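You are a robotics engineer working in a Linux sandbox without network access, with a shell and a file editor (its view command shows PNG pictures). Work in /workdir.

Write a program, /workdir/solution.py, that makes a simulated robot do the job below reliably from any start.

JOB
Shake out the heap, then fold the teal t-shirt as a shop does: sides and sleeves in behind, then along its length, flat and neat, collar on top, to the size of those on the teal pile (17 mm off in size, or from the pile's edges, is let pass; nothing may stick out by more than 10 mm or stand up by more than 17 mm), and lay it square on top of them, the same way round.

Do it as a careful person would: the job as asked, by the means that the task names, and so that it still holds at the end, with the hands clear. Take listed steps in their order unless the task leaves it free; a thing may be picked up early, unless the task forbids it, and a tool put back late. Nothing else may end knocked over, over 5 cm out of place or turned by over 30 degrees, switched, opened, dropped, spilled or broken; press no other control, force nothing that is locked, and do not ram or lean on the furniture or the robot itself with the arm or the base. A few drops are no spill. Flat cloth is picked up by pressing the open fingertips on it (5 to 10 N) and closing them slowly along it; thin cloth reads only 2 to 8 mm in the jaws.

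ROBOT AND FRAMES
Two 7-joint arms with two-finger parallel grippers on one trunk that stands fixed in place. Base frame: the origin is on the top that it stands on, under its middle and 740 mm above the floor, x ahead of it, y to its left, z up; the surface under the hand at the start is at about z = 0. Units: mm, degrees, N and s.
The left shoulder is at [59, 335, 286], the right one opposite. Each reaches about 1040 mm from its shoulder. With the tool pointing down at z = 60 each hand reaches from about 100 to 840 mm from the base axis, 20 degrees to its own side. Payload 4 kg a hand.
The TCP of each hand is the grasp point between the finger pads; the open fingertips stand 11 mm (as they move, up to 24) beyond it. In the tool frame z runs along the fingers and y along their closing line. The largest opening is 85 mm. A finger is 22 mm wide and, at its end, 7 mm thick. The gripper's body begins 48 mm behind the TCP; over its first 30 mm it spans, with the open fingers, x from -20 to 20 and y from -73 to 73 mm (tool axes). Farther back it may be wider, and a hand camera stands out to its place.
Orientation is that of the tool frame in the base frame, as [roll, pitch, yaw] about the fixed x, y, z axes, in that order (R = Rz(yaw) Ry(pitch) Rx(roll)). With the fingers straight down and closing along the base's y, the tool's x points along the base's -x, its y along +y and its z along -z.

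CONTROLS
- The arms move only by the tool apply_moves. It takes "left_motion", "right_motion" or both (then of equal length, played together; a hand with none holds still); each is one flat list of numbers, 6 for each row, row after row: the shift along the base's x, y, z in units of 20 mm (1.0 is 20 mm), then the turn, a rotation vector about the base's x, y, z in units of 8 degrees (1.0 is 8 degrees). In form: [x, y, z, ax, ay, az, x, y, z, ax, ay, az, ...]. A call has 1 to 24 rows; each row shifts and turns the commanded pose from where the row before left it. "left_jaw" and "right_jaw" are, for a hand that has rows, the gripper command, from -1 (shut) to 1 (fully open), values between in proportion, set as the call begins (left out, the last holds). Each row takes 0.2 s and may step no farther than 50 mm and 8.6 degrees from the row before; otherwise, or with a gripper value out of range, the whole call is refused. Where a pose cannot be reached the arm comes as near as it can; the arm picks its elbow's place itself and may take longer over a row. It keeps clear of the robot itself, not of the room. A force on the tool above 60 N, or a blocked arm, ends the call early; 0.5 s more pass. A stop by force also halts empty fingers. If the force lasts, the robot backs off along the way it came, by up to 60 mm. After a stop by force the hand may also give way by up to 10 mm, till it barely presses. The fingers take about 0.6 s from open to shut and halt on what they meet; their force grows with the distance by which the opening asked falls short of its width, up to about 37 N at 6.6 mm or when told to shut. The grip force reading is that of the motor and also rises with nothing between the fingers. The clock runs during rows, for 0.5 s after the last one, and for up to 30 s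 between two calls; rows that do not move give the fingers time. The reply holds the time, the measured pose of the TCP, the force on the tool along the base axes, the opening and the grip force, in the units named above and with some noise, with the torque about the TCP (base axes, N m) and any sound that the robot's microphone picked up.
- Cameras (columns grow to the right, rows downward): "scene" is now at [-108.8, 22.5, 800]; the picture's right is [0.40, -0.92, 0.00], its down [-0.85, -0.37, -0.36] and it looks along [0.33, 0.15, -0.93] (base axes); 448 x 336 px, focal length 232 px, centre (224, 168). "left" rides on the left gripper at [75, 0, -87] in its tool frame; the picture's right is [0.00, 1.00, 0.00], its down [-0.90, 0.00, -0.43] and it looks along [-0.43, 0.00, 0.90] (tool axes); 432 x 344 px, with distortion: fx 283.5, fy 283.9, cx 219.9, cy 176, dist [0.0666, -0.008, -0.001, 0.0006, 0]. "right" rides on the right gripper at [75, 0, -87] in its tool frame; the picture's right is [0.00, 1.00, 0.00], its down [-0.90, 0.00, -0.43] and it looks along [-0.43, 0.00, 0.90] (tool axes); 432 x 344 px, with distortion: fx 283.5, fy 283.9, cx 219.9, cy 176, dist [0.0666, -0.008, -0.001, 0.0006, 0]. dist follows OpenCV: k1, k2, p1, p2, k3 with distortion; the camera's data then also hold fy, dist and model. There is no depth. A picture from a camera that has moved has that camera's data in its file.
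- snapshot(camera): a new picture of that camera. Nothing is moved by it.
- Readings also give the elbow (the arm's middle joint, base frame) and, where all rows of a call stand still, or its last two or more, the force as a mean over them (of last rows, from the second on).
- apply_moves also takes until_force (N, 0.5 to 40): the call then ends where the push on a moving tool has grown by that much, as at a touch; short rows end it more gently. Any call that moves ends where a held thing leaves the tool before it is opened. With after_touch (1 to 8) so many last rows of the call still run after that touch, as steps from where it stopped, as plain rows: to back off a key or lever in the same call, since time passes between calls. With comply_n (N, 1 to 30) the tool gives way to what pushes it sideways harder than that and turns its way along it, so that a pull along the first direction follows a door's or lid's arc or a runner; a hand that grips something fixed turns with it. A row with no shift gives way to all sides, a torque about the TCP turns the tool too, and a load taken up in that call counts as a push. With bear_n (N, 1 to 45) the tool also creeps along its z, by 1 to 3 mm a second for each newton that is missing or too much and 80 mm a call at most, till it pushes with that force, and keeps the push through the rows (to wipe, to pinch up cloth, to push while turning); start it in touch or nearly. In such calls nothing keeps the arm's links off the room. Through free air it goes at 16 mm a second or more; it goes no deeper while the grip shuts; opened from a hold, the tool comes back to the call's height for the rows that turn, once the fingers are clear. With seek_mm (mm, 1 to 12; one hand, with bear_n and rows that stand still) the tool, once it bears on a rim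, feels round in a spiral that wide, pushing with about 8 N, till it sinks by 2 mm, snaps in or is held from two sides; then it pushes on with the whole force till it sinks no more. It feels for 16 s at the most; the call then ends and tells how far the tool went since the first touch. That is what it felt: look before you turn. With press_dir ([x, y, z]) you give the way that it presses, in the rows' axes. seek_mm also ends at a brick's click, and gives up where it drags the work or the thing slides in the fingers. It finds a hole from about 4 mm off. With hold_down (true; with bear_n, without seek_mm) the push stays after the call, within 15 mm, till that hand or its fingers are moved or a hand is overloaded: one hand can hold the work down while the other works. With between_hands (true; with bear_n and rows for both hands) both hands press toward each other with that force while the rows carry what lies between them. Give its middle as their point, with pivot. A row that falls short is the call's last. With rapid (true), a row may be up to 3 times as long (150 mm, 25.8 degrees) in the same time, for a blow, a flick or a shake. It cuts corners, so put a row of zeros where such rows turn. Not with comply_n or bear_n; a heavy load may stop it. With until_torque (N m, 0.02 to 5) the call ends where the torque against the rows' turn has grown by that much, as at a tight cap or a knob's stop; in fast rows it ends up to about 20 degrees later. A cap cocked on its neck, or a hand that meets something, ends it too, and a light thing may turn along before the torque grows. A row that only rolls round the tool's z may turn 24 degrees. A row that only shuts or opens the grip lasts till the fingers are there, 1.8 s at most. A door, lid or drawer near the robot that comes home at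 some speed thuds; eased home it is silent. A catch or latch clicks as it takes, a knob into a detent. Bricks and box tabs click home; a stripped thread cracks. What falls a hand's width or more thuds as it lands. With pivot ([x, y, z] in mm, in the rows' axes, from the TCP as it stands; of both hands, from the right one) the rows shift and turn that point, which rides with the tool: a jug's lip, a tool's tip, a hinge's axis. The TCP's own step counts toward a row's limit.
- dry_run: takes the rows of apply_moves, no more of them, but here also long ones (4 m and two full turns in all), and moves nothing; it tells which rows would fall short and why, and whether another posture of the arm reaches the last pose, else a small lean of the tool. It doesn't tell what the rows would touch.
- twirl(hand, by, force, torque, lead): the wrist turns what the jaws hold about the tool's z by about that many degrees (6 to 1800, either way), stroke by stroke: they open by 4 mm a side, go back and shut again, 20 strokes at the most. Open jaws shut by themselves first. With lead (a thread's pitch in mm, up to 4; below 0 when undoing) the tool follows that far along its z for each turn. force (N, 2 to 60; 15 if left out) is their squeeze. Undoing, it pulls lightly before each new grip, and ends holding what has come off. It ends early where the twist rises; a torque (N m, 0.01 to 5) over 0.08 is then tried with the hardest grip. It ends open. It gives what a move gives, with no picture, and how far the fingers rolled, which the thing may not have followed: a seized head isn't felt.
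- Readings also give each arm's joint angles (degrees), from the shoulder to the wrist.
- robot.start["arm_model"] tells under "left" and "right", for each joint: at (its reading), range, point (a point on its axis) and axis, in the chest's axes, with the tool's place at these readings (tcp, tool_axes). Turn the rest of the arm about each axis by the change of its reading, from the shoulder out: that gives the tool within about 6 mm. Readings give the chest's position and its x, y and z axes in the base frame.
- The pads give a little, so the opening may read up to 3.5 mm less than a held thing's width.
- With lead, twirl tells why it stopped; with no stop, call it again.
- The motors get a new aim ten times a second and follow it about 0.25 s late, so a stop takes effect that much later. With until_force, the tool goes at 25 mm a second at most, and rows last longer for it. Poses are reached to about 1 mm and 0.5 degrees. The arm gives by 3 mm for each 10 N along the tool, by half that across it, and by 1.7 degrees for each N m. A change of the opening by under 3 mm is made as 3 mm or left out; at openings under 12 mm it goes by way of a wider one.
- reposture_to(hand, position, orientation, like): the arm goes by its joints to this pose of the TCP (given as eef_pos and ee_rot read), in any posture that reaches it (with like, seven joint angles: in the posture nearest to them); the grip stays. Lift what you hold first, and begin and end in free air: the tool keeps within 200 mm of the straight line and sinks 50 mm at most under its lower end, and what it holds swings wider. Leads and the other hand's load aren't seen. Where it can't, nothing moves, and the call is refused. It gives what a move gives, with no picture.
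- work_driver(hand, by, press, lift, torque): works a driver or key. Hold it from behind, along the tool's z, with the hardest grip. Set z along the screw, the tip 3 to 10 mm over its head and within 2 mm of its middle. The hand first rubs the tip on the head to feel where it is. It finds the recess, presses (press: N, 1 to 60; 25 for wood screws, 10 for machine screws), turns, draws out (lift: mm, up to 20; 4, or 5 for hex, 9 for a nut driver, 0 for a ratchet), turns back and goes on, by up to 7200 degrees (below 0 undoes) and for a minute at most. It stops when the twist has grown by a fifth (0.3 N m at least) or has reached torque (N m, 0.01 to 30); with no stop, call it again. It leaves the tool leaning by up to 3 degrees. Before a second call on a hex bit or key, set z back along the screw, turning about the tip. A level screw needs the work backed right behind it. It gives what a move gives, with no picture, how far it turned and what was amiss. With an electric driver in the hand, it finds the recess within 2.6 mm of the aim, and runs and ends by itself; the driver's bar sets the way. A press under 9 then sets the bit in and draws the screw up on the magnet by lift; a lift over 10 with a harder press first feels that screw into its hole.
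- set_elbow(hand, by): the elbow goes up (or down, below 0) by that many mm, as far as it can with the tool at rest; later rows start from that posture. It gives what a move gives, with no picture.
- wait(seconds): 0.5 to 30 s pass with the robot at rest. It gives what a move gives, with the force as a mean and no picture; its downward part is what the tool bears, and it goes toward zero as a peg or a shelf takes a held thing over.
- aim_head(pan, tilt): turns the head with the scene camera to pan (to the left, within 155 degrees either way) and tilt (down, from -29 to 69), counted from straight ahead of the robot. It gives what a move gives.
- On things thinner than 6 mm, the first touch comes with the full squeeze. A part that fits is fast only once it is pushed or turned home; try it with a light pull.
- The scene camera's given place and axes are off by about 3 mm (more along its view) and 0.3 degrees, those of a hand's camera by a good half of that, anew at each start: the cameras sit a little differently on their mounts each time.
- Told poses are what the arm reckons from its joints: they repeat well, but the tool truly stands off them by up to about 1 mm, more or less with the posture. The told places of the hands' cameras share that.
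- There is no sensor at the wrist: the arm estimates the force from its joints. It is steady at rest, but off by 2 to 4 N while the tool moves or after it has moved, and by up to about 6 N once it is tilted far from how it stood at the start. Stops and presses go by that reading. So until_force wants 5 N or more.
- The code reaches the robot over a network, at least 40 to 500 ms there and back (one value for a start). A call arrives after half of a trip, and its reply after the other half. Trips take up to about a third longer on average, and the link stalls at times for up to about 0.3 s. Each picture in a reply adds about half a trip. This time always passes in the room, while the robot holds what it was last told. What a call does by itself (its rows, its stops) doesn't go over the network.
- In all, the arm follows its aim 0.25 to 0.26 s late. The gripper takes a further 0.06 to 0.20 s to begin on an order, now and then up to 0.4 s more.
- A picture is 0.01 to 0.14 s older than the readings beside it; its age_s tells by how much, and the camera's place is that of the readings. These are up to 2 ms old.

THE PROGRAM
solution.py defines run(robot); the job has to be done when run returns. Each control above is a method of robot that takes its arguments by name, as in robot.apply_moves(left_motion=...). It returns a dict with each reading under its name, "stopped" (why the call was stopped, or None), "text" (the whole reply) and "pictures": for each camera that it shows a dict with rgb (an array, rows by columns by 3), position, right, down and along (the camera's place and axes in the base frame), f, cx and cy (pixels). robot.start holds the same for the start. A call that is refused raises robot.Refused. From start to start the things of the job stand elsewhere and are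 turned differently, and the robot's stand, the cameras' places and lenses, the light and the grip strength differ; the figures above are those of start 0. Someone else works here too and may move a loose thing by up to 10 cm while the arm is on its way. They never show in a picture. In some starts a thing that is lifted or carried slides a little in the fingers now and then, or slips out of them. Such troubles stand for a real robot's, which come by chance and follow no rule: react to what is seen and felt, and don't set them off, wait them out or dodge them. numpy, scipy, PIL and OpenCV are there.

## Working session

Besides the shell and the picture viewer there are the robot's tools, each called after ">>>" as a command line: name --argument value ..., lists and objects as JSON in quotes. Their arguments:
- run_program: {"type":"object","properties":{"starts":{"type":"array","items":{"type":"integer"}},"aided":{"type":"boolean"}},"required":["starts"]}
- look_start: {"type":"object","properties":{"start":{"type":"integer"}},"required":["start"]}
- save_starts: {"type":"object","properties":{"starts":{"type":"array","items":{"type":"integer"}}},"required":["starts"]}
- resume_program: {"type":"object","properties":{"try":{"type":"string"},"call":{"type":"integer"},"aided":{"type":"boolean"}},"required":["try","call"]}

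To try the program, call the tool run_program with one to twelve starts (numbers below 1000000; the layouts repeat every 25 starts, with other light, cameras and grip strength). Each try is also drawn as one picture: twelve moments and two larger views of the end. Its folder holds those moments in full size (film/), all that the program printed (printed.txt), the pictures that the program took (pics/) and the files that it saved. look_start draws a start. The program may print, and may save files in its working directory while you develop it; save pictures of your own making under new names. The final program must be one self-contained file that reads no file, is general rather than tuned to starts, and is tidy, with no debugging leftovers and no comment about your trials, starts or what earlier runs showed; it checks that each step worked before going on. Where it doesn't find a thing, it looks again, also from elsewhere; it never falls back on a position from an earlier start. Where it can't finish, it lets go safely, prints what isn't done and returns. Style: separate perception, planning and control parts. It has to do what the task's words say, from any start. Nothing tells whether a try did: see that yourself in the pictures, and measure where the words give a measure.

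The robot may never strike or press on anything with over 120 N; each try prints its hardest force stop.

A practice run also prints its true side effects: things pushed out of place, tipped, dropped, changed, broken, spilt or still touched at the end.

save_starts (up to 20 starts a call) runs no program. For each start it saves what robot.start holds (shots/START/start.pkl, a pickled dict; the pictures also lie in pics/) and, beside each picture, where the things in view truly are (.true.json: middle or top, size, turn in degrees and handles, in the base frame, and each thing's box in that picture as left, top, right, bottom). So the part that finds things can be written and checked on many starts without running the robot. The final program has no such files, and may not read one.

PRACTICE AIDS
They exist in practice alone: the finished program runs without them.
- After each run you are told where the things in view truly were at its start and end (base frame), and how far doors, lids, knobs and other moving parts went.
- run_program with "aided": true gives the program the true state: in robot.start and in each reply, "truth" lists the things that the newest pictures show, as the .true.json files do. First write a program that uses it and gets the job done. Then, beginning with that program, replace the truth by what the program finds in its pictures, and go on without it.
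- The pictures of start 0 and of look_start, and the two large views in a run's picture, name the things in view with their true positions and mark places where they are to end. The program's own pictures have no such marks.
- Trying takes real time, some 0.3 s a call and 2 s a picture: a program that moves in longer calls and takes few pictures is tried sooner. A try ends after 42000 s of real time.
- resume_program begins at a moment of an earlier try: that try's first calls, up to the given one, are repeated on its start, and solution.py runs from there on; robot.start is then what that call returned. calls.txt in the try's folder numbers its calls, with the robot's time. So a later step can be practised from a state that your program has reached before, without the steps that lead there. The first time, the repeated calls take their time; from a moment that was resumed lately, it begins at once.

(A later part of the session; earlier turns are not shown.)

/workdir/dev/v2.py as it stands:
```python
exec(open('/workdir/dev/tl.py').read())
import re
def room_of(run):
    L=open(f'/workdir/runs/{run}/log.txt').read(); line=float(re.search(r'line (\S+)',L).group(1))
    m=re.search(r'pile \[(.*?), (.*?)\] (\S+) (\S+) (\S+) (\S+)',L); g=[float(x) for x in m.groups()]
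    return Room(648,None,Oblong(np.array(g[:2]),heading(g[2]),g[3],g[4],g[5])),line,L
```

```bash
cd /workdir; cat dev/src/c_plan.py dev/src/d_control.py
```

```text
# --------------------------------------------------------------------------
# Planning
# --------------------------------------------------------------------------

UPPER_ARM, FOREARM = 420.8, 314.4
LONGEST_REACH = 945.0
LEANS = np.array([v for v in itertools.product(np.arange(-63.0, 64.0, 3.0), repeat=2) if np.hypot(*v) <= 63])
POSTS = [(np.zeros(2), 66.0), (SHOULDER["left"][:2], 48.0), (SHOULDER["right"][:2], 48.0)]
BALL_RADII = np.array([11, 11, 20, 20, 30, 46, 48, 50, 54, 58, 54, 54, 58, 62, 60, 60], float)
HAND_BALLS = 10


def azimuth(hand, xy):
    way = np.asarray(xy)[..., :2] - SHOULDER[hand][:2]
    return np.degrees(np.arctan2(way[..., 1], way[..., 0]))


def in_roll_range(hand, xy, yaw):
    """The same yaw, counted so that it lies within the range of the wrist's roll."""
    out = azimuth(hand, xy)
    return out + SIDE[hand] * ((SIDE[hand] * (yaw - out)) % 360.0)


def roll_room(hand, poses):
    """How far the yaw is from the ends of the wrist's roll."""
    return 180.0 - abs(SIDE[hand] * (poses[..., 3] - azimuth(hand, wrist_of(poses))) - 180.0)


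def elbow_for(hand, wrist):
    """The elbow's highest place."""
    span = wrist - SHOULDER[hand]
    far = np.linalg.norm(span, axis=-1, keepdims=True)
    out = span / far
    along = (UPPER_ARM ** 2 - FOREARM ** 2 + far ** 2) / (2 * far)
    up = ([0.0, 0.0, 1.0] - out * out[..., 2:]) / np.sqrt(np.maximum(1 - out[..., 2:] ** 2, 1e-6))
    return SHOULDER[hand] + along * out + np.sqrt(np.maximum(UPPER_ARM ** 2 - along ** 2, 100.0)) * up


def upright_joints(hand, p):
    """The joint angles for a pose, with the elbow at its highest."""
    mirror = np.diag([1.0, SIDE[hand], 1.0])
    wrist = wrist_of(p)
    elbow = elbow_for(hand, wrist)
    turn = SIDE[hand] * azimuth(hand, wrist)
    out = np.r_[heading(azimuth(hand, wrist)), 0.0]
    upper, fore = [np.degrees(np.arctan2(link @ out, link[2])) for link in (elbow - SHOULDER[hand], wrist - elbow)]
    forearm = Rotation.from_euler("ZY", [turn, fore], degrees=True)
    twist, bend, roll = (forearm.inv() * Rotation.from_matrix(mirror @ rotation_of(p).as_matrix() @ mirror)).as_euler("ZYZ", degrees=True)
    return np.array([-turn, upper, 0.0, fore - upper, twist, bend, wrap(roll + 180.0)])


def balls_of(hand, poses, opening):
    """The middles of the balls that stand for hand and arm in each of the poses."""
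    tip, knuckle = opening / 2.0, opening / 2.0 + 22.0
    on_tool = np.array([[0, tip, 12], [0, -tip, 12], [0, knuckle, -45], [0, -knuckle, -45], [78, 0, -98],
                        [0, 0, -100], [0, 0, -150], [0, 0, -200], [0, 0, -255], [0, 0, -WRIST_TO_TCP]])
    on_hand = poses[:, None, :3] + np.einsum("nij,kj->nki", rotation_of(poses).as_matrix(), on_tool)
    wrist = on_hand[:, -1]
    elbow = elbow_for(hand, wrist)
    on_arm = [wrist + share * (elbow - wrist) for share in (0.25, 0.5, 0.75, 1.0)]
    on_arm += [elbow + share * (SHOULDER[hand] - elbow) for share in (0.25, 0.5)]
    return np.concatenate([on_hand, np.stack(on_arm, axis=1)], axis=1)


def strain(hand, poses, balls, room):
    """For each pose: by how much it is out of easy reach, or too near the wall, the posts or the pile."""
    wrist, elbow = balls[:, HAND_BALLS - 1], balls[:, HAND_BALLS + 3]
    span = wrist - SHOULDER[hand]
    far = np.linalg.norm(span, axis=1)
    bend = np.degrees(np.arccos(np.clip(((wrist - elbow) * (poses[:, :3] - wrist)).sum(axis=1) / FOREARM / WRIST_TO_TCP, -1, 1)))
    faults = [266.0 - far, far - 714.0, bend - 108.0, 150.0 - np.hypot(span[:, 0], span[:, 1]), -60.0 - span[:, 0],
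              16.0 - roll_room(hand, poses)]
    centres, radii = balls[:, :HAND_BALLS], BALL_RADII[:HAND_BALLS]
    gaps = [np.linalg.norm(centres[..., :2] - middle, axis=-1) - radius for middle, radius in POSTS]
    if room:
        pile = room.pile
        local = abs((centres[..., :2] - pile.middle) @ np.c_[pile.up, left_of(pile.up)])
        beyond = np.dstack([local - [pile.length / 2 + 8, pile.width / 2 + 10], centres[..., 2] - pile.top + 12])
        gaps += [room.wall - 6.0 - centres[..., 0], np.linalg.norm(np.maximum(beyond, 0.0), axis=-1)]
    faults.append(3.0 - np.min(np.array(gaps) - radii, axis=(0, 2)))
    return np.maximum(faults, 0.0).sum(axis=0)


def choose(choices, opening, room):
    """Takes for each hand, out of (poses, costs), the cheapest that fit together; also gives their strain."""
    ranked = {}
    for hand, (poses, costs) in choices.items():
        balls = balls_of(hand, poses, opening)
        strains = strain(hand, poses, balls, room)
        order = np.argsort(costs + 100.0 * strains)[:240]
        ranked[hand] = (poses[order], costs[order], strains[order], balls[order].astype(np.float32))
    if len(ranked) == 1:
        return {hand: poses[0] for hand, (poses, *_) in ranked.items()}, ranked[hand][2][0]
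    left, right = ranked["left"], ranked["right"]
    best = (np.inf, 0, 0, 0.0)
    for i, balls in enumerate(left[3]):
        if left[1][i] + 100.0 * left[2][i] + right[1].min() >= best[0]:
            break
        apart = np.linalg.norm(balls[:, None] - right[3][:, None], axis=-1) - BALL_RADII[:, None] - BALL_RADII
        strains = left[2][i] + right[2] + np.maximum(22.0 - apart.min(axis=(1, 2)), 0.0)
        costs = left[1][i] + right[1] + 100.0 * strains
        best = min(best, (costs.min(), i, int(costs.argmin()), strains[costs.argmin()]))
    return {"left": left[0][best[1]], "right": right[0][best[2]]}, best[3]


def reaching(wanted, room, opening=0.0):
    """The poses at the wanted places, with as little change of lean and yaw as the arms need."""
    choices = {}
    for hand, p in wanted.items():
        poses = np.tile(p, (len(LEANS) + 1, 1))
        poses[1:, 4:] = LEANS
        out = azimuth(hand, wrist_of(poses))
        poses[:, 3] = out + SIDE[hand] * np.clip(SIDE[hand] * (p[3] - out), 24.0, 336.0)
        change = np.linalg.norm(poses[:, 4:] - p[4:], axis=1)
        choices[hand] = (poses, change + 0.02 * change ** 2 + 0.5 * abs(poses[:, 3] - p[3]))
    return choose(choices, opening, room)[0]


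def ways_through(wanted, room, opening=0.0):
    """`reaching` for every step of the wanted ways."""
    steps = [reaching(dict(zip(wanted, poses)), room, opening) for poses in zip(*wanted.values())]
    return {hand: [step[hand] for step in steps] for hand in wanted}


def camera_poses(places, height, room, towards=None, yaws=None):
    """Poses with each hand's camera over its place and what it looks towards clear of the fingers."""
    choices = {}
    for hand, xy in places.items():
        aside = np.zeros(2) if towards is None else np.degrees(np.arctan(np.subtract(towards, xy) / height))
        wanted = yaws[hand] if yaws else azimuth(hand, xy) + 180.0
        turns = np.arange(-180.0, 180.0, 10.0)
        poses = np.array([pose(xy, height, in_roll_range(hand, xy, wanted + turn),
                               heading(wanted + turn) * (CLEAR_VIEW - CAMERA_TILT) + aside) for turn in turns])
        poses[:, :3] -= rotation_of(poses).apply(CAMERA_ON_TOOL)
        choices[hand] = (poses, abs(turns) + 3.0 * np.maximum(50.0 - roll_room(hand, poses), 0.0))
    return reaching(choose(choices, WIDE_OPEN, room)[0], room, WIDE_OPEN)


def rest_pose(hand):
    return pose((340.0, SIDE[hand] * 520.0), 380.0, SIDE[hand] * 200.0)


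@dataclass
class Pinch:
    """Where to pinch, along which line to close, and how much that line matters."""
    xy: np.ndarray
    closing: np.ndarray
    weight: float = 1.0
    z: float = 0.0
    yaw: float = None
    lean: tuple = (0.0, 0.0)


def pinch_poses(pinches, opening, room):
    """The poses in which the open fingertips just touch down for these pinches, and their strain."""
    choices = {}
    for hand, pinch in pinches.items():
        turn, tilt = [grid.ravel() for grid in np.meshgrid(np.arange(0.0, 360.0, 10.0), np.arange(-36.0, 37.0, 3.0))]
        yaw = in_roll_range(hand, pinch.xy, turn + bearing(pinch.closing) + 90.0)
        ahead, tip, angle = heading(yaw).T, tip_length(opening), np.radians(tilt)
        back = tip * np.sin(angle) - 11.0 * np.cos(angle) * np.tanh(tilt / 10.0)
        poses = np.c_[pinch.xy - back[:, None] * ahead, pinch.z + tip * np.cos(angle) + 11.0 * abs(np.sin(angle)),
                      yaw, tilt[:, None] * ahead]
        off = np.linalg.norm(poses[:, 4:] - pinch.lean, axis=1)
        costs = off + 0.02 * off ** 2 + pinch.weight * abs(wrap(2 * turn)) / 2
        costs += 0.5 * np.maximum(45.0 - roll_room(hand, poses), 0.0)
        costs += 0.02 * abs(yaw - SIDE[hand] * 180.0) if pinch.yaw is None else 0.3 * abs(yaw - pinch.yaw)
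        choices[hand] = (poses, costs)
    return choose(choices, opening, room)


def work_line(room):
    """The y along which the shirt can be spread, hem to the wall, clear of everything else."""
    taken = MAP_XY[room.clutter | room.pile.mask(10.0)]
    taken = taken[(taken[:, 0] > 90) & (taken[:, 0] < room.wall - 50)]
    half = np.where(taken[:, 0] < 320, 225.0, 180.0)
    lines = np.arange(-240.0, 241.0, 5.0)
    overlap = np.array([np.max(half - abs(taken[:, 1] - y)) for y in lines])
    return float(lines[np.argmin(3.0 * np.maximum(overlap, 0.0) + abs(lines))])


def farthest_grips(shirt, room):
    """Two pinches just inside the outline that lie as far apart as the hands can have them."""
    inner = outline_of(largest_part(grown(shirt, -22)))[::3]
    middle = inner.mean(axis=0)
    free = (np.linalg.norm(inner, axis=1) > 108) & ~room.pile.mask(32.0)[cells(inner)]
    fit = {hand: free & (np.linalg.norm(inner - SHOULDER[hand][:2], axis=1) > 122) for hand in HANDS}
    apart = inner[:, None] - inner[None]
    score = np.linalg.norm(apart, axis=-1)
    score *= np.outer(fit["left"], fit["right"]) * (apart[..., 1] > 0.2 * score)
    while score.max() > 90:
        chosen = dict(zip(HANDS, np.unravel_index(np.argmax(score), score.shape)))
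        pinches = {hand: Pinch(inner[i], inner[i] - middle, 0.15) for hand, i in chosen.items()}
        poses, strained = pinch_poses(pinches, HEAP_OPENING, room)
        if strained < 1.0:
            return poses
        near = {hand: np.linalg.norm(inner - inner[i], axis=1) < (10.0 if hand == "left" else 30.0) for hand, i in chosen.items()}
        score *= ~np.outer(near["left"], near["right"])
    raise Setback("there is no place where both hands can take the shirt")


def far_corners(shirt):
    """The outline's far left and far right corners."""
    outline = outline_of(shirt)
    return {hand: outline[np.argmax(outline @ [1.0, 0.6 * SIDE[hand]])] for hand in HANDS}


def arch(start, tips, height, lean, steps=6):
    """The wanted way that turns a flap over: from the pose `start` till the fingertips are at `tips`."""
    end = tips - leaning(lean).apply([0.0, 0.0, -tip_length(0.0)])
    way = []
    for angle in np.linspace(0.0, np.pi, steps + 1)[1:]:
        share = (1 - np.cos(angle)) / 2
        place = start[:3] + share * (end - start[:3]) + [0.0, 0.0, height * np.sin(angle)]
        way.append(pose(place, place[2], start[3], (1 - share) * start[4:] + share * np.asarray(lean)))
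    return way


def laying_way(pile, length, bite, spacing, dip):
    """The wanted ways that draw a folded shirt, hanging by its fold, over the pile's collar edge and lay it down.

    `bite` is the length of shirt in the jaws, and its lower end starts `dip` below the pile's top.
    """
    hang = length - bite
    steps = [(hang + 55.0, hang + 30.0), (hang + 55.0, hang - dip), (hang - dip, hang - dip)]
    steps += [(share * (hang - dip), 20.0 + share * (hang - dip - 20.0)) for share in (0.66, 0.33, 0.0)]
    yaws = {"left": bearing(pile.up) + 270.0, "right": bearing(pile.up) - 90.0}
    ways = {hand: [] for hand in HANDS}
    for ahead, above in steps:
        along, aside = bite - 15.0 - length / 2 + ahead, 0.0
        while distance(pile.point(along, aside - spacing / 2), SHOULDER["right"][:2]) > LONGEST_REACH and aside > -120.0:
            aside -= 5.0
        for hand in HANDS:
            ways[hand].append(pose(pile.point(along, aside + SIDE[hand] * spacing / 2),
                                   pile.top + 8.0 + tip_length(0.0) + above, yaws[hand]))
    return ways


# --------------------------------------------------------------------------
# Control
# --------------------------------------------------------------------------

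OUT_OF_REACH = "out of reach"
SLIPPED = "left the tool"


class Arms:
    """Moves the hands through poses and keeps track of what was commanded."""

    def __init__(self, robot):
        self.robot = robot
        self.state = robot.start
        self.aim = {}
        self.jaws = {}
        for hand in HANDS:
            self.adopt_measured(hand)

    def position(self, hand):
        return np.array(self.state[hand + "_eef_pos"], float)

    def force(self, hand):
        return np.array(self.state[hand + "_force"], float)

    def width(self, hand):
        return float(self.state[hand + "_grip_width"])

    def adopt_measured(self, hand):
        turn = Rotation.from_euler("xyz", self.state[hand + "_ee_rot"], degrees=True)
        fingers = turn.apply([0.0, 0.0, 1.0])
        lean = unit(fingers[:2]) * np.degrees(np.arccos(np.clip(-fingers[2], -1, 1)))
        yaw = (leaning(lean).inv() * turn * FINGERS_DOWN.inv()).as_rotvec(degrees=True)[2]
        place = self.position(hand)
        roll = self.state[hand + "_joint angles"][6]
        near = azimuth(hand, place) + SIDE[hand] * (180.0 - roll)
        self.aim[hand] = pose(place, place[2], near + wrap(yaw - near), lean)

    def call(self, control, **arguments):
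        reply = getattr(self.robot, control)(**arguments)
        if "left_eef_pos" in reply:
            self.state = reply
        return reply

    def sample(self, ways, step, turn):
        """Cuts the ways of both hands into rows that are played together."""
        ways = {hand: np.vstack([self.aim[hand], way]) for hand, way in ways.items()}
        counts = 1
        for way in ways.values():
            d = np.diff(way, axis=0)
            need = np.maximum(np.linalg.norm(d[:, :3], axis=1) / step,
                              (np.abs(d[:, 3]) + np.hypot(d[:, 4], d[:, 5])) / turn)
            counts = np.maximum(counts, np.ceil(need - 1e-6).astype(int))
        return {hand: [way[0]] + [a + (b - a) * (i + 1) / n
                                  for a, b, n in zip(way, way[1:], counts) for i in range(n)]
                for hand, way in ways.items()}

    @staticmethod
    def rows(poses):
        flat = []
        for a, b in zip(poses, poses[1:]):
            turn = (rotation_of(b) * rotation_of(a).inv()).as_rotvec(degrees=True)
            flat += [float(v) for v in np.r_[(b - a)[:3] / 20.0, turn / 8.0]]
        return flat

    def can(self, ways):
        """Whether the arms reach every pose of these ways."""
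        samples = self.sample(ways, 400.0, 100.0)
        try:
            reply = self.call("dry_run", **{h + "_motion": self.rows(p[:25]) for h, p in samples.items()})
        except self.robot.Refused:
            return False
        return "short" not in reply["text"]

    def move(self, ways, step=45.0, rapid=False, jaws=None, **options):
        """Plays the ways; returns None, or why they were not completed."""
        if rapid:
            options["rapid"] = True
        samples = self.sample(ways, step, 24.0 if rapid else 8.0)
        for hand, opening in (jaws or {}).items():
            options[hand + "_jaw"] = float(np.clip(2.0 * opening / WIDE_OPEN - 1.0, -1, 1))
            self.jaws[hand] = opening
        count = len(next(iter(samples.values()))) - 1
        for first in range(0, count, 24):
            part = {hand: poses[first:first + 25] for hand, poses in samples.items()}
            reply = self.call("apply_moves", **{h + "_motion": self.rows(p) for h, p in part.items()}, **options)
            self.aim.update({hand: poses[-1].copy() for hand, poses in part.items()})
            trouble = reply["stopped"] or (OUT_OF_REACH if OUT_OF_REACH in reply["text"] else None)
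            if trouble or "bear_n" in options:
                for hand in ways:
                    self.adopt_measured(hand)
            if trouble:
                return trouble
        return None

    def go(self, ways, holding=True, **options):
        """Like move, for ways that have to be completed; a pose on the way that is out of reach is passed over."""
        ways = {hand: np.atleast_2d(way) for hand, way in ways.items()}
        while True:
            trouble = self.move(ways, **options)
            if not trouble:
                return
            off = np.max([np.linalg.norm(way[:, :3] - self.position(hand), axis=1) for hand, way in ways.items()], axis=0)
            passable = trouble == OUT_OF_REACH or (SLIPPED in trouble and not holding)
            if passable and off[-1] < 6.0:
                return
            if not passable or off.argmin() == len(off) - 1:
                raise Setback(trouble)
            ways = {hand: way[off.argmin() + 1:] for hand, way in ways.items()}

    def straighten(self, hand):
        """Brings the elbow back to its highest place if it has wandered; for free air only."""
        p = self.aim[hand]
        joints = upright_joints(hand, p)
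        if abs(joints - self.state[hand + "_joint angles"])[:3].max() > 14.0:
            try:
                self.call("reposture_to", hand=hand, position=p[:3].tolist(), like=joints.tolist(),
                          orientation=rotation_of(p).as_euler("xyz", degrees=True).tolist())
            except self.robot.Refused:
                return
            self.adopt_measured(hand)

    def raise_elbow(self, hand):
        """Brings the elbow back up with the hand at rest, so also while it holds something."""
        sunk = elbow_for(hand, wrist_of(self.aim[hand]))[2] - self.state[hand + "_elbow"][2]
        if sunk > 20.0:
            try:
                self.call("set_elbow", hand=hand, by=float(sunk))
            except self.robot.Refused:
                pass

    def travel(self, poses, opening=None):
        """Takes empty hands through free air; if they are held up, by way of their resting places."""
        jaws = None if opening is None else {hand: opening for hand in poses}
        if self.move(poses, step=110.0, rapid=True, jaws=jaws):
            for hand in HANDS:
                self.rest(hand)
            for hand, p in poses.items():
                self.move({hand: shifted(p, z=max(250.0 - p[2], 0.0))}, step=110.0, rapid=True)
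                self.straighten(hand)
                self.go({hand: p})

    def rest(self, hand):
        here = self.aim[hand]
        self.move({hand: [shifted(here, z=max(220.0 - here[2], 0.0)), rest_pose(hand)]}, step=110.0, rapid=True)
        self.straighten(hand)

    def set_jaws(self, hands, opening, rise=0.6, rows=4):
        self.go({hand: [shifted(self.aim[hand], z=rise * (i + 1) / rows) for i in range(rows)] for hand in hands},
                jaws={hand: opening for hand in hands})

    def view(self, camera):
        picture = self.call("snapshot", camera=camera)["pictures"][camera]
        return View(picture, camera, self.state)

    def look_from(self, poses):
        self.travel(poses, WIDE_OPEN)
        views = [self.view(hand) for hand in poses]
        for hand in poses:
            self.straighten(hand)
        return views

    def press(self, poses, force=9.0):
        """Lowers the fingertips on to the cloth till they push with about this force."""
        self.go({hand: [shifted(p, z=40.0), shifted(p, z=9.0)] for hand, p in poses.items()}, holding=False)
        for _ in range(3):
            ways = {}
            for hand, p in poses.items():
                felt, height = self.force(hand)[2], self.aim[hand][2] - p[2]
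                step = -8.5 if felt < 4.0 and height > 5.0 else (felt - force) * 0.3
                if abs(step) > 1.0 and height + step > -3.5:
                    ways[hand] = shifted(self.aim[hand], z=step)
            if not ways:
                break
            self.go(ways, holding=False)
```

```bash
cd /workdir; cat dev/src/e_job.py; cat dev/hook.py; cat dev/build.sh
```

```text
class Job:
    def __init__(self, robot):
        self.arms = Arms(robot)
        self.room = None
        self.line = 0.0

    # Looking

    def look(self, places, height, **options):
        return self.arms.look_from(camera_poses(places, height, self.room, **options))

    def survey(self):
        views = []
        for hand in HANDS:
            self.arms.straighten(hand)
        for left, right in (((380, 250), (380, -280)), ((300, 560), (330, 20))):
            views += self.look({"left": left, "right": right}, 560)
        pile = self.find_pile(views)
        self.room = Room(wall_distance(views) or 640.0, clutter(views), pile)
        self.line = work_line(self.room)
        return views

    def find_pile(self, views):
        more = [(170, 640), (200, 150), (450, 650), (450, -200)]
        while True:
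            prints = [(distance(view.place[:2], xy), xy) for view in views for drops in view.print_drops()
                      for xy in view.at_height(drops[1:2], 50.0)]
            if prints:
                return self.measure_pile(min(prints, key=lambda found: found[0])[1])
            if not more:
                raise Setback("the pile is not to be seen")
            place = more.pop(0)
            hand = "left" if place[1] > 200 else "right"
            self.arms.rest(OTHER[hand])
            views = self.look({hand: place}, 520)

    def measure_pile(self, near, hand="left"):
        views = []
        self.arms.rest(OTHER[hand])
        for aside in ((0, 0), (130, 0), (60, 120), (60, -120)):
            views += self.look({hand: near + aside}, 440, towards=near)
            drops = raised_print(views)
            if drops is not None:
                return pile_in(views[0], drops)
        raise Setback("the pile cannot be measured")

    def find_heap(self, views):
        room = self.room
        teal, _ = teal_footprint([beside_pile(view, room.pile) for view in views])
        middle = MAP_XY[loose_teal(teal, room)].mean(axis=0)
        hand = "right" if middle[0] < 330 or middle[1] < 0 else "left"
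        self.arms.rest(OTHER[hand])
        views = []
        for aside in ((100, -70), (110, 90), (-30, 80), (-30, -100)):
            views += self.look({hand: middle + aside}, 440, towards=middle)
        teal, _ = teal_footprint([beside_pile(view, room.pile) for view in views])
        return loose_teal(teal, room)

    def look_at_work(self, x=360.0, z=4.0):
        views = self.look({hand: (x, self.line + SIDE[hand] * 110) for hand in HANDS}, 500,
                          yaws={hand: SIDE[hand] * 90.0 for hand in HANDS})
        teal, _ = teal_from_above([beside_pile(view, self.room.pile) for view in views], z)
        return loose_teal(teal, self.room), views

    # Taking and letting go

    def pinch(self, poses, opening=PINCH_OPENING, over=90.0, force=9.0):
        """Takes up cloth at these poses, in which the open fingertips would touch what it lies on."""
        arms = self.arms
        arms.travel(reaching({hand: shifted(p, z=over + 110.0) for hand, p in poses.items()}, self.room, opening), opening)
        for hand in poses:
            arms.straighten(hand)
        arms.travel(reaching({hand: shifted(p, z=over) for hand, p in poses.items()}, self.room, opening))
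        arms.press(poses, force)
        arms.set_jaws(poses, 0.0)
        if min(arms.width(hand) for hand in poses) < 0.8:
            raise Setback("a pinch came up empty")

    def carry(self, wanted, **options):
        self.arms.go(ways_through(wanted, self.room), **options)

    def release(self, hands, opening=36.0, away=((0.0, 0.0, 45.0), (0.0, 0.0, 150.0))):
        self.arms.set_jaws(hands, opening, rows=2)
        self.arms.move(ways_through({hand: [shifted(self.arms.aim[hand], step[:2], step[2]) for step in away] for hand in hands},
                                    self.room, opening), step=45.0)

    # Shaking out

    def level(self, points, half, yaws):
        """Wanted ways for both hands, either side of the work line, through these (x, z)."""
        return {hand: [pose((x, self.line + SIDE[hand] * half), z, yaws[hand]) for x, z in points] for hand in HANDS}

    def hang(self, x, z):
        """Lifts what the hands hold and brings it square over the work line."""
        arms = self.arms
        across = arms.aim["left"][:2] - arms.aim["right"][:2]
        yaws = {hand: arms.aim[hand][3] + wrap(90.0 - bearing(across)) for hand in HANDS}
        half = np.linalg.norm(across) / 2 - 2.0
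        top = self.level([(x, z)], half, yaws)
        up = {hand: shifted(p, z=90.0) for hand, p in arms.aim.items()}
        self.carry({hand: [up[hand], (up[hand] + top[hand][0]) / 2] + top[hand] for hand in HANDS})
        return half, yaws

    def draw_taut(self, x, z, yaws):
        arms = self.arms
        trouble = arms.move(ways_through(self.level([(x, z)], 240.0, yaws), self.room), step=20.0, until_force=6.0)
        if trouble and SLIPPED in trouble:
            raise Setback(trouble)
        return distance(arms.position("left"), arms.position("right")) / 2 - 6.0

    def shake(self, x, z, half, yaws):
        top = ways_through(self.level([(x, z + 50.0)], half, yaws), self.room)
        self.arms.go({hand: [shifted(top[hand][0], z=dz) for dz in (0, -110, -110, 0, 0, -110, -110, -50)]
                      for hand in HANDS}, step=140.0, rapid=True)

    def open_heap(self, shirt):
        self.pinch(farthest_grips(shirt, self.room), HEAP_OPENING, over=140.0, force=10.0)
        _, yaws = self.hang(380, 440)
        half = self.draw_taut(380, 440, yaws)
        self.shake(380, 440, half, yaws)
        far = self.room.wall - 118.0
        self.carry(self.level([(far, 400), (far - 10, 330), (far - 140, 220), (far - 270, 100)], half - 15, yaws), step=40)
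        self.release(HANDS, HEAP_OPENING)

    def spread_by_hem(self, corners):
        across = unit(corners["left"] - corners["right"])
        out = -left_of(across)
        if TUNE.hem_across:
            opening = 32.0
            pinches = {hand: Pinch(corners[hand] - 13 * out - 17 * SIDE[hand] * across, across, yaw=SIDE[hand] * 180.0) for hand in HANDS}
        else:
            opening = 28.0
            pinches = {hand: Pinch(corners[hand] - 13 * out - 16 * SIDE[hand] * across, out, yaw=SIDE[hand] * 270.0) for hand in HANDS}
        poses, strained = pinch_poses(pinches, opening, self.room)
        log('hemgrip', strained, *poses.values())
        self.pinch(poses, opening)
        half, yaws = self.hang(330, 530)
        self.shake(330, 530, half, yaws)
        far = self.room.wall - 92.0
        self.carry(self.level([(250, 495), (175, 462), (160, 425), (250, 335), (400, 180), (far - 30, 55), (far, 32)], half, yaws), step=40)
        self.release(HANDS)

    # Folding

    def pat(self, hand, spots, closing, z, opening=50.0, yaw=None):
        """Presses the open fingertips down to this height at each of the spots."""
        arms = self.arms
        arms.rest(OTHER[hand])
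        way = []
        for spot in spots:
            p = pinch_poses({hand: Pinch(spot, closing, 0.5, z=z, yaw=yaw)}, opening, self.room)[0][hand]
            yaw = p[3]
            way += [shifted(p, z=dz) for dz in (55.0, 14.0, 0.0, 0.0, 45.0)]
        arms.travel(reaching({hand: shifted(way[0], z=100.0)}, self.room, opening), opening)
        arms.straighten(hand)
        arms.go({hand: way + [shifted(way[-1], z=60.0)]}, holding=False, step=48.0)

    def turn_over(self, pinches, tips, heights, lean, opening):
        poses, strained = pinch_poses(pinches, opening, self.room)
        log('turn', strained, *poses.values(), *tips.values())
        self.pinch(poses, opening)
        self.carry({hand: arch(self.arms.aim[hand], tips[hand], heights[hand], lean) for hand in poses}, step=35)
        log('end of arch', *self.arms.aim.values())
        back = leaning(lean).apply([0.0, 0.0, 45.0])
        self.release(poses, 26.0, [back, back + [0.0, 0.0, 110.0]])

    def fold_side(self, flat, hand, crease):
        """Turns the side next to this hand over; `crease` tells for each s how far from the middle."""
        side = int(np.sign(left_of(flat.up)[1])) * SIDE[hand]
        outward = side * left_of(flat.up)
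        sleeve = flat.edge(side, flat.length - 150, flat.length - 50)
        widest = sleeve[side * sleeve[:, 1] > (side * sleeve[:, 1]).max() - 8].mean(axis=0)
        body = np.median(flat.edge(side, 10.0, 40.0)[:, 1] * side)
        spots = {hand: widest - [0, side * 18], OTHER[hand]: np.array([TUNE.side_s, side * min(flat.half - 18.0, body - 8.0)])}
        log('spots', *spots.values(), body, [crease(s) for s, t in spots.values()])
        tips = {h: np.r_[flat.point(s, side * (2 * crease(s) + 36.0 + 2 * max(flat.half - 18.0 - abs(t), 0.0) * 0) - t), 20.0] for h, (s, t) in spots.items()}
        self.turn_over({h: Pinch(flat.point(*spot), outward) for h, spot in spots.items()}, tips,
                       {h: 0.8 * (abs(t) - crease(s) - 10.0) for h, (s, t) in spots.items()}, outward * TUNE.side_lean, 32.0)

    def fold_length(self, flat):
        fold = flat.length - self.room.pile.length - 13.0
        first, opening, aside = TUNE.length_grip
        last = 2 * (fold - 7.0 - opening / 4) - first
        spots = {hand: np.sign(left_of(flat.up)[1]) * SIDE[hand] * aside for hand in HANDS}
        self.turn_over({hand: Pinch(flat.point(first, t), flat.up, yaw=SIDE[hand] * 270.0) for hand, t in spots.items()},
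                       {hand: np.r_[flat.point(last, t), 24.0] for hand, t in spots.items()},
                       {hand: 0.8 * (last - first) / 2 for hand in HANDS}, -12.0 * flat.up, opening)

    def lay_on_pile(self, folded):
        """Takes the folded shirt, which lies on its front, by the fold and turns it over on to the pile."""
        pile, arms = self.room.pile, self.arms
        inset, opening = TUNE.inset, TUNE.grip_opening
        aside = np.sign(left_of(folded.up)[1]) * 68.0
        pinches = {hand: Pinch(folded.point(inset - folded.length / 2, SIDE[hand] * aside), folded.up, 3.0, yaw=yaw, lean=lean)
                   for hand, yaw, lean in (("left", 270.0, (0.0, 0.0)), ("right", -90.0, (0.0, 15.0)))}
        grips, strained = pinch_poses(pinches, opening, self.room)
        log('transfer', strained, *grips.values())
        self.pinch(grips, opening)
        laying = laying_way(pile, folded.length, inset + opening / 2, 2 * abs(aside), TUNE.dip)
        ways = {}
        for hand in HANDS:
            lifting = [shifted(arms.aim[hand], along * folded.up, z) for along, z in ((20, 45), (60, 110), (140, 190), (150, 290))]
            ways[hand] = lifting + [lifting[-1] + share * (laying[hand][0] - lifting[-1]) for share in (0.35, 0.7, 1.0)]
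        ways = ways_through(ways, self.room)
        for part in (slice(0, 5), slice(5, 6), slice(6, 7)):
            arms.go({hand: way[part] for hand, way in ways.items()}, step=40)
            for hand in HANDS:
                arms.raise_elbow(hand)
        self.carry({hand: way[1:] for hand, way in laying.items()}, step=25)
        self.release(HANDS, 34.0, [np.r_[-8.0 * pile.up, 40.0], np.r_[20.0 * pile.up, 100.0], np.r_[60.0 * pile.up, 170.0]])


# ---- development hooks ----
import os, sys, time, pickle
def which(): return int(os.getcwd().split('start')[-1].split('_')[0])
class DEV: n=0; shots=0; truth=[]; tee=None; log=None; pile=None; tag=''
def log(*a):
    if DEV.log is None: DEV.log=open('log.txt','a',buffering=1)
    print(*[np.round(x,1).tolist() if isinstance(x,np.ndarray) else x for x in a],file=DEV.log)
_call=Arms.call
def _logged(s,name,**k):
    t=time.time(); rep=_call(s,name,**k); DEV.n+=1; L=s.state
    if rep.get('truth'):
        DEV.truth=rep['truth']
        for q in DEV.truth:
            if q['name']=='teal t-shirt': DEV.tee=q
    if name=='snapshot':
        cam=k['camera']
        pickle.dump({'pic':rep['pictures'][cam],'cam':cam,'truth':rep.get('truth'),'state':{a:v for a,v in L.items() if a not in('pictures','text')}},open(f'snap_{DEV.shots:03d}_{cam}{DEV.tag}.pkl','wb'))
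        q=DEV.tee if rep.get('truth') else None
        log(f'   [{DEV.n}] snap{DEV.shots}',cam,DEV.tag,*([] if not q else [np.array(q['own_corners']+[q['neck']]).astype(int).tolist(),'top',q['top_z'],'open',q['lies_open']])); DEV.shots+=1
    elif name=='dry_run':
        if 'short' in rep['text']: log(f'   [{DEV.n}] dry',rep['text'][:170])
    else:
        f=lambda h:f"{np.round(L[h+'_eef_pos']).astype(int).tolist()} F{np.round(L[h+'_force']).astype(int).tolist()} w{L[h+'_grip_width']} q{[int(L[h+'_joint angles'][i]) for i in (0,2,6)]}"
        extra=[l[:200] for l in rep.get('text','').split('\n') if not l.startswith(('time','left_','right_','chest','head','left joints','right joints','pictures'))]
        log(f"[{DEV.n}] t={L['time']:.1f} r={time.time()-t:.0f} L{f('left')} | R{f('right')}",*(['  !',extra] if extra else []))
    return rep
Arms.call=_logged
def truth_of(T,name): return [t for t in T if t['name']==name]
class TUNE:
    hem_press=False; side_inset=18.; side_opening=32.; side_sweep=False; length_sweep=False; inset=20.; grip_opening=56.; shift=0.; dip=15.
def true_pile():
    T=[t for t in DEV.truth if t['name']=='folded teal t-shirt' and t['centre'][2]>45]
    return T[0] if T else None
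import traceback
def run(robot):
    try: main(robot)
    except Exception: log(traceback.format_exc()); print('failed',traceback.format_exc()[-100:])
#!/bin/bash
cd /workdir; if [ -n "$1" ]; then cat dev/src/*.py dev/hook.py "$@" > solution.py; else cat dev/src/*.py > solution.py; fi; python3 -c "import solution" && date
```

```bash
cd /workdir; cat dev/e11.py; cat dev/e9.py; cat dev/mock.py
```

```text
def main(robot):
    st=which(); k=[0,1,2,3,4,5,6,7,10,12,13,14].index(st)
    job=Job(robot); arms=job.arms
    TUNE.hem_across=k%3!=2; TUNE.side_lean=[40.,57.][k%2]; TUNE.pats=(k//2)%2==0; TUNE.side_s=20.
    TUNE.length_grip=[(22.,36.,55.),(14.,30.,60.)][k//6]
    TUNE.inset,TUNE.grip_opening=[(8,48),(3,56),(12,50)][k//4]; TUNE.dip=[10,40][(k+k//2)%2]
    log('tune',TUNE.hem_across,TUNE.side_lean,TUNE.pats,TUNE.length_grip,TUNE.inset,TUNE.grip_opening,TUNE.dip)
    views=job.survey(); room=job.room; p=room.pile
    log('pile',p.middle,bearing(p.up),p.width,p.length,p.top,'wall',room.wall,'line',job.line)
    DEV.tag='_heap'
    job.open_heap(job.find_heap(views))
    DEV.tag='_lay1'
    shirt,views=job.look_at_work()
    c=far_corners(shirt); log('hem',c['left'],c['right'],distance(c['left'],c['right']))
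    job.spread_by_hem(c)
    def look(tag,z):
        DEV.tag=tag; shirt,views=job.look_at_work(z=z); f=spread_in(shirt,(-1,0)); log('flat',f.hem,bearing(f.up),f.length,f.half); return f
    flat=look('_lay2',3); W=p.width+3
    half=lambda s:W/2-9+7*s/300
    job.fold_side(flat,'left',half)
    one=look('_side1',5)
    side=int(np.sign(left_of(one.up)[1]))
    f2=Spread(flat.hem,flat.up,flat.length,flat.half,one.outline)
    e2=f2.edge(-side,60,220); slope,at0=np.polyfit(e2[:,0],e2[:,1],1)
    e0=flat.edge(-side,60,220); slope0,at00=np.polyfit(e0[:,0],e0[:,1],1)
    f2=Spread(f2.point(0,at0-at00),unit(f2.up+(slope-slope0)*left_of(f2.up)),flat.length,flat.half,one.outline)
    e1=f2.edge(side,30,flat.length-70); line=np.polyfit(e1[:,0],side*e1[:,1],1)
    log('edges',e1[::8,1],line,at0-at00,slope-slope0)
    job.fold_side(f2,'right',lambda s:half(s)+np.clip(half(s)-np.polyval(line,s),-7,7))
    strip=look('_side2',8)
    if TUNE.pats:
        for hand in HANDS:
            sg=side*SIDE[hand]
            job.pat(hand,[strip.point(s,sg*t) for s,t in ((42,62),(140,66),(240,70),(335,66),(310,30))],strip.up,9.0,yaw=SIDE[hand]*270.)
        strip=look('_sidepat',8)
    job.fold_length(strip)
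    def folded(tag):
        DEV.tag=tag; shirt,views=job.look_at_work(z=12)
        o=fit_oblong(shirt,MAP_XY[shirt].mean(axis=0),strip.up,20); log('folded',o.middle,bearing(o.up),o.width,o.length); return o
    o=folded('_fold')
    if TUNE.pats:
        job.pat('right',[o.point(a,b) for a in (55,15) for b in ((-45,45) if a>30 else (45,-45))],left_of(o.up),15.0,yaw=-180.)
        o=folded('_foldpat')
    job.lay_on_pile(o)
    def end(tag):
        DEV.tag=tag; arms.rest('right')
        for aside in ((0,0),(110,-70),(110,70),(200,0)): job.look({'left':p.middle+aside},400,towards=p.middle)
    end('_end')
    job.pat('left',[p.point(a,b) for i,a in enumerate((-85,-35,15,55)) for b in ((-45,45) if i%2 else (45,-45))],left_of(p.up),78.0,opening=44.)
    end('_pat')
    print('done')
def main(robot):
    st=which(); job=Job(robot); arms=job.arms
    P={0: (261.0, 286.0, 17.0), 1: (231.0, 576.0, -7.0), 2: (278.0, 344.0, -5.0), 3: (267.0, 587.0, 4.0), 4: (293.0, 353.0, -9.0), 5: (255.0, 320.0, 5.0), 6: (135.0, 564.0, 15.0), 7: (237.0, 169.0, -11.0), 8: (249.0, 518.0, -13.0), 9: (241.0, 493.0, -12.0), 10: (294.0, 278.0, -24.0), 11: (286.0, 342.0, -22.0), 12: (291.0, 313.0, -13.0), 13: (125.0, 548.0, 19.0), 14: (229.0, 592.0, 31.0)}
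    line={0:-75,1:75,3:100,5:-15,6:80,7:-175,13:75,14:125}[st]
    p=P[st]; job.room=room=Room(648,None,Oblong(np.array(p[:2]),heading(p[2]),180,220,56)); job.line=line
    def via(w,op=0):
        for i in range(len(w['left'])):
            r=arms.move({h:w[h][i] for h in HANDS},step=40)
            if r: log('TROUBLE',i,w['left'][i],w['right'][i])
    yaws={h:SIDE[h]*270. for h in HANDS}
    arms.travel(reaching({h:v[0] for h,v in job.level([(480,250)],140,yaws).items()},room),0)
    for h in HANDS: arms.straighten(h)
    log('hem'); via(ways_through(job.level([(330,530),(250,495),(175,462),(160,425),(250,335),(400,180)],142,yaws),room))
    for tilt in (15,):
        pin={h:Pinch(np.array([365.,line+SIDE[h]*68]),np.array([1.,0]),3.0,z=130.,yaw={'left':270.,'right':-90.}[h],lean=(0,tilt*(h=='right'))) for h in HANDS}
        G,sn=pinch_poses(pin,56,room); log('grip',sn,*G.values())
        arms.travel(reaching({h:shifted(G[h],z=150) for h in HANDS},room,56),56)
        for h in HANDS: arms.straighten(h)
        arms.travel(G); arms.set_jaws(HANDS,0)
        lay=laying_way(room.pile,228,48,136,40)
        w={h:[shifted(G[h],(-54,0),40),shifted(G[h],(-144,0),90),shifted(G[h],(-144,0),170)] for h in HANDS}
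        for h in HANDS: w[h]+=[(w[h][-1]+lay[h][0])/2+[0,0,20,0,0,0]]+lay[h]
        log('lay'); via(ways_through(w,room,20))
        log('release'); r=arms.move({h:shifted(arms.aim[h],z=0.5) for h in HANDS},jaws={h:36 for h in HANDS}); arms.call('wait',seconds=0.5)
        via(ways_through({h:[shifted(arms.aim[h],(12,0),50),shifted(arms.aim[h],(60,0),170)] for h in HANDS},room,36))
    print('done')
"""Dry check of solution.py against saved pictures: python3 dev/mock.py RUN"""
import sys,os,glob,pickle,numpy as np,time
sys.path.insert(0,'/workdir'); import solution as S
from scipy.spatial.transform import Rotation as R
run=sys.argv[1]; st=run.split('start')[1]
snaps=[(f.split('/')[-1][9:-4],pickle.load(open(f,'rb'))) for f in sorted(glob.glob(f'/workdir/runs/{run}/snap_*.pkl'))]
d=f'/tmp/mock_start{st}'; os.makedirs(d,exist_ok=True); os.chdir(d); os.system('rm -f *.txt *.pkl')
class Robot:
    class Refused(Exception): pass
    def __init__(s):
        s.st=dict(snaps[0][1]['state']); s.st.update(text='',stopped=None); s.start=dict(s.st); s.used=set()
    def rep(s,dt=0.5): s.st['time']+=dt; return dict(s.st)
    def apply_moves(s,**k):
        n=0
        for h in S.HANDS:
            m=k.get(h+'_motion')
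            if m is None: continue
            m=np.reshape(m,(-1,6)); assert 1<=len(m)<=24; n=len(m); f=3 if k.get('rapid') else 1
            assert np.linalg.norm(m[:,:3],axis=1).max()*20<=50*f+1e-6 and np.linalg.norm(m[:,3:],axis=1).max()*8<=8.6*f,(m,)
            p=np.array(s.st[h+'_eef_pos']); r=R.from_euler('xyz',s.st[h+'_ee_rot'],degrees=True)
            for row in m: p=p+20*row[:3]; r=R.from_rotvec(8*row[3:],degrees=True)*r
            s.st[h+'_eef_pos']=p.tolist(); s.st[h+'_ee_rot']=r.as_euler('xyz',degrees=True).tolist()
            if h+'_jaw' in k: s.st[h+'_grip_width']=max((k[h+'_jaw']+1)*42.5,3.0)
            tip=p+r.apply([0,0,S.tip_length(s.st[h+'_grip_width'])])
            s.st[h+'_force']=[0,0,max(0,(5-tip[2])*3)]
        return s.rep(0.5+0.2*n)
    def dry_run(s,**k): return {'text':'fine'}
    def reposture_to(s,**k): raise s.Refused()
    def wait(s,seconds): return s.rep(seconds)
    def set_elbow(s,**k): return s.rep()
    def aim_head(s,**k): return s.rep()
robot=Robot()
def view(self,camera):
    tag={'_sidepat':'_side2','_foldpat':'_fold','_pat':'_end'}.get(S.DEV.tag,S.DEV.tag)
    c=[i for i,(n,D) in enumerate(snaps) if n==camera+tag] or [i for i,(n,D) in enumerate(snaps) if n.endswith(tag)] or [len(snaps)-1]
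    i=([i for i in c if i not in robot.used] or c[-1:])[0]; robot.used.add(i); D=snaps[i][1]
    return S.View(D['pic'],D['cam'],D['state'])
S.Arms.view=view
t=time.time(); S.run(robot); print('cpu',round(time.time()-t),'sim',round(robot.st['time']))
print(''.join(l[:230].rstrip()+'\n' for l in open('log.txt') if len(sys.argv)>2 or not l.startswith(('[','   ['))))
```

```bash
cd /workdir; ls runs | tail -30; cat dev/v3.py dev/v5.py dev/v1.py dev/tl.py; python3 dev/v5.py 014_start0 014_start3 014_start12
```

```text
012_start0
012_start13
012_start14
012_start3
012_start5
012_start7
013_start0
013_start1
013_start11
013_start13
013_start2
013_start3
013_start4
013_start5
013_start6
013_start7
013_start8
013_start9
014_start0
014_start1
014_start10
014_start12
014_start13
014_start14
014_start2
014_start3
014_start4
014_start5
014_start6
014_start7
exec(open('/workdir/dev/v2.py').read())
def end_view(run,mm=1.2,tag='_end'):
    room,line,L=room_of(run); vs=[v for v in load(run) if v.name.endswith(tag)]
    if not vs: return None
    p=room.pile; c=Canvas(vs[:1],p.middle,165,150,mm,80,run[4:])
    T=[t for t in vs[0].truth or [] if t['name']=='folded teal t-shirt' and t['centre'][2]>45]
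    c.box(Oblong(p.middle,p.up,189,229,0),(255,0,0))
    h,q=stereo(vs,p.middle,165,150,30,125,mm,4.0)
    tee=[t for t in vs[0].truth or [] if t['name']=='teal t-shirt']
    if tee:
        for k in tee[0]['own_corners']: c.dot(k)
        cv2.putText(c.im,'top %d'%tee[0]['top_z'],(3,26),0,.4,(255,0,0),1)
    return c.im,colour(h,q,55,110)
if __name__=='__main__':
    ims=[]
    for r in sys.argv[1:]:
        e=end_view(r)
        if e: ims+=list(e)
    sheet(ims,6 if len(ims)>8 else 4)
exec(open('/workdir/dev/v2.py').read())
def tee(v):
    t=[t for t in v.truth or [] if t['name']=='teal t-shirt']; return t[0] if t else None
for run in sys.argv[1:]:
    room,line,L=room_of(run); fs=sorted(glob.glob(f'/workdir/runs/{run}/snap_*.pkl')); out=[]; seen=set()
    for f in fs:
        tag=f[:-4].split('_')[-1]
        if tag in seen or tag not in ('lay2','side2','sidepat','foldpat','fold','end','pat','pat2'): continue
        D=pickle.load(open(f,'rb')); t=[t for t in D['truth'] or [] if t['name']=='teal t-shirt']
        if not t: continue
        seen.add(tag); t=t[0]; n=np.array(t['neck'][:2]); up=unit(n-t['centre'][:2])
        if tag in('end','pat','pat2'):
            P=[q for q in D['truth'] if q['name']=='folded teal t-shirt' and q['centre'][2]>45]
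            if P: o=np.array(P[0]['centre'][:2]); up=heading(P[0]['yaw']+90)
            else: o,up=room.pile.middle,room.pile.up
        else: o=n
        loc=lambda k:np.round((np.array(k[:2])-o)@np.c_[up,left_of(up)]).astype(int).tolist()
        s=' '.join('%d,%d'%tuple(loc(k)) for k in t['own_corners'][:4 if tag=='lay2' else 2])
        if tag in('end','pat','pat2'): s+=' box '+' '.join('%d,%d'%tuple(loc(k)) for k in t['corners'])+' n %d,%d'%tuple(loc(t['neck']))
        out.append(f"{tag}[{s} z{t['top_z']:.0f}]")
    print(run[9:],*out)
exec(open('/workdir/dev/tl.py').read())
import re
def strip(run,tags=('_lay2','_side1','_side2','_fold'),mm=2.0):
    vs=load(run); L=open(f'/workdir/runs/{run}/log.txt').read()
    line=float(re.search(r'line (\S+)',L).group(1)); out=[]
    for t in tags:
        w=[v for v in vs if v.name.endswith(t)]
        if not w: out.append(np.zeros((10,10,3),np.uint8)); continue
        out.append(Canvas(w,(365,line),270,250,mm,8,run[4:]+t).im)
    return out
if __name__=='__main__':
    ims=[]
    for r in sys.argv[1:]: ims+=strip(r)
    sheet(ims,8 if len(sys.argv)>4 else 4)
import sys,glob,pickle,json,time
src=''.join(open(f).read() for f in sorted(glob.glob('/workdir/dev/src/*.py')))
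exec(compile(src,'src','exec'))
from PIL import Image,ImageDraw
np.set_printoptions(precision=1,suppress=True,linewidth=160)
def load(run,sel=None):
    fs=sorted(glob.glob(f'/workdir/runs/{run}/snap_*.pkl'))
    if sel is not None: fs=[fs[i] for i in sel]
    out=[]
    for f in fs:
        D=pickle.load(open(f,'rb')); v=View(D['pic'],D.get('cam') or f.split('_')[-1][:-4],D['state']); v.truth=D['truth']; v.state=D['state']; v.name=f.split('/')[-1][5:-4]; out.append(v)
    return out
def sheet(ims,c,path='/tmp/m.png'):
    ims=[Image.fromarray(i) if isinstance(i,np.ndarray) else i for i in ims]
    w=max(i.width for i in ims); h=max(i.height for i in ims); c=min(c,len(ims))
    W=Image.new('RGB',(w*c,h*((len(ims)+c-1)//c)))
    for i,m in enumerate(ims): W.paste(m,(w*(i%c),h*(i//c)))
    W.save(path)
class Canvas:
    def __init__(s,views,c,hx,hy,mm=1.5,z=2,label=''):
        s.c=np.array(c[:2],float); s.h=np.array([hx,hy]); s.mm=mm
        X,Y=np.meshgrid(np.arange(c[0]+hx,c[0]-hx,-mm),np.arange(c[1]+hy,c[1]-hy,-mm),indexing='ij')
        best=np.full(X.shape,np.inf); im=np.zeros(X.shape+(3,),np.float32)
        for v in views:
            px=v.project(np.dstack([X,Y,np.full(X.shape,z)])).astype(np.float32)
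            seen=cv2.remap((~v.hidden).astype(np.float32),px,None,cv2.INTER_LINEAR)>.99
            off=np.hypot(X-v.place[0],Y-v.place[1])/(v.place[2]-z); b=seen&(off<best); best[b]=off[b]
            im[b]=cv2.remap(v.rgb.astype(np.float32),px,None,cv2.INTER_CUBIC)[b]
        s.im=np.clip(im*215,0,255).astype(np.uint8); cv2.putText(s.im,label,(3,12),0,.4,(255,0,0),1)
    def px(s,p): q=(s.c+s.h-np.asarray(p)[...,:2])/s.mm; return np.round(q[...,::-1]).astype(np.int32)
    def line(s,P,col=(255,0,0),closed=False): cv2.polylines(s.im,[s.px(np.array(P))],closed,col,1)
    def dot(s,p,col=(255,255,0),r=2): cv2.circle(s.im,tuple(int(v) for v in s.px(p)),r,col,-1)
    def box(s,o,col=(255,0,0)): s.line([o.point(a*o.length/2,b*o.width/2) for a,b in((1,1),(-1,1),(-1,-1),(1,-1))],col,True)
def stereo(views,c,hx,hy,z0=-4,z1=60,mm=1.5,win=4.0,dz=1.0):
    X,Y=np.meshgrid(np.arange(c[0]+hx,c[0]-hx,-mm),np.arange(c[1]+hy,c[1]-hy,-mm),indexing='ij')
    zs=np.arange(z0,z1,dz); G=[]
    for v in views:
        g=np.log(v.rgb[...,1:].mean(axis=2)+0.03).astype(np.float32); G.append(g)
    S=[]
    for z in zs:
        W=[];M=[]
        for v,g in zip(views,G):
            px=v.project(np.dstack([X,Y,np.full(X.shape,z)])).astype(np.float32)
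            w=cv2.remap(g,px,None,cv2.INTER_LINEAR,borderMode=cv2.BORDER_REPLICATE)
            w=cv2.GaussianBlur(w,(0,0),0.7)-cv2.GaussianBlur(w,(0,0),3.0)
            W.append(w/np.sqrt(cv2.GaussianBlur(w*w,(0,0),3.0)+1e-5)); M.append(cv2.remap((~v.hidden).astype(np.float32),px,None,cv2.INTER_LINEAR))
        num=sum(W[i]*W[j]*M[i]*M[j] for i in range(len(W)) for j in range(i)); den=sum(M[i]*M[j] for i in range(len(W)) for j in range(i))
        S.append(cv2.GaussianBlur(num/np.maximum(den,1),(0,0),win))
    S=np.array(S); S=ndimage.gaussian_filter1d(S,0.8,axis=0)
    return zs[S.argmax(0)],S.max(0)
def colour(h,q,lo=0,hi=45,thr=0.15):
    im=cv2.applyColorMap(np.clip((h-lo)/(hi-lo)*255,0,255).astype(np.uint8),cv2.COLORMAP_TURBO)[...,::-1].copy(); im[q<thr]=128; return im
0 lay2[-415,-137 -413,135 -121,175 -120,-157 z37] side2[-413,-66 -398,36 z44] sidepat[-412,-71 -397,36 z39] fold[-68,-35 -64,62 z52] foldpat[-54,-32 -63,62 z41]
3 lay2[-408,-127 -412,160 -100,153 -109,-173 z32] side2[-406,-43 -410,36 z37] fold[-20,-50 -25,40 z58] end[65,84 29,-32 box -105,-94 107,-83 90,106 -104,89 n 107,-18 z103] pat[65,84 27,-32 box -107,-95 125,-69 90,107 -105,91 n 111,-17 z98]
12 lay2[-416,-118 -409,146 -110,145 -114,-140 z31] side2[-419,-50 -411,46 z41] sidepat[-417,-51 -411,44 z34] fold[-49,-65 -36,43 z58] foldpat[-41,-69 -34,41 z42] end[38,83 30,-57 box 101,-96 85,86 -128,70 -124,-102 n 102,-16 z98] pat[38,83 31,-57 box 102,-95 85,87 -124,76 -127,-101 n 102,-15 z95]
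```

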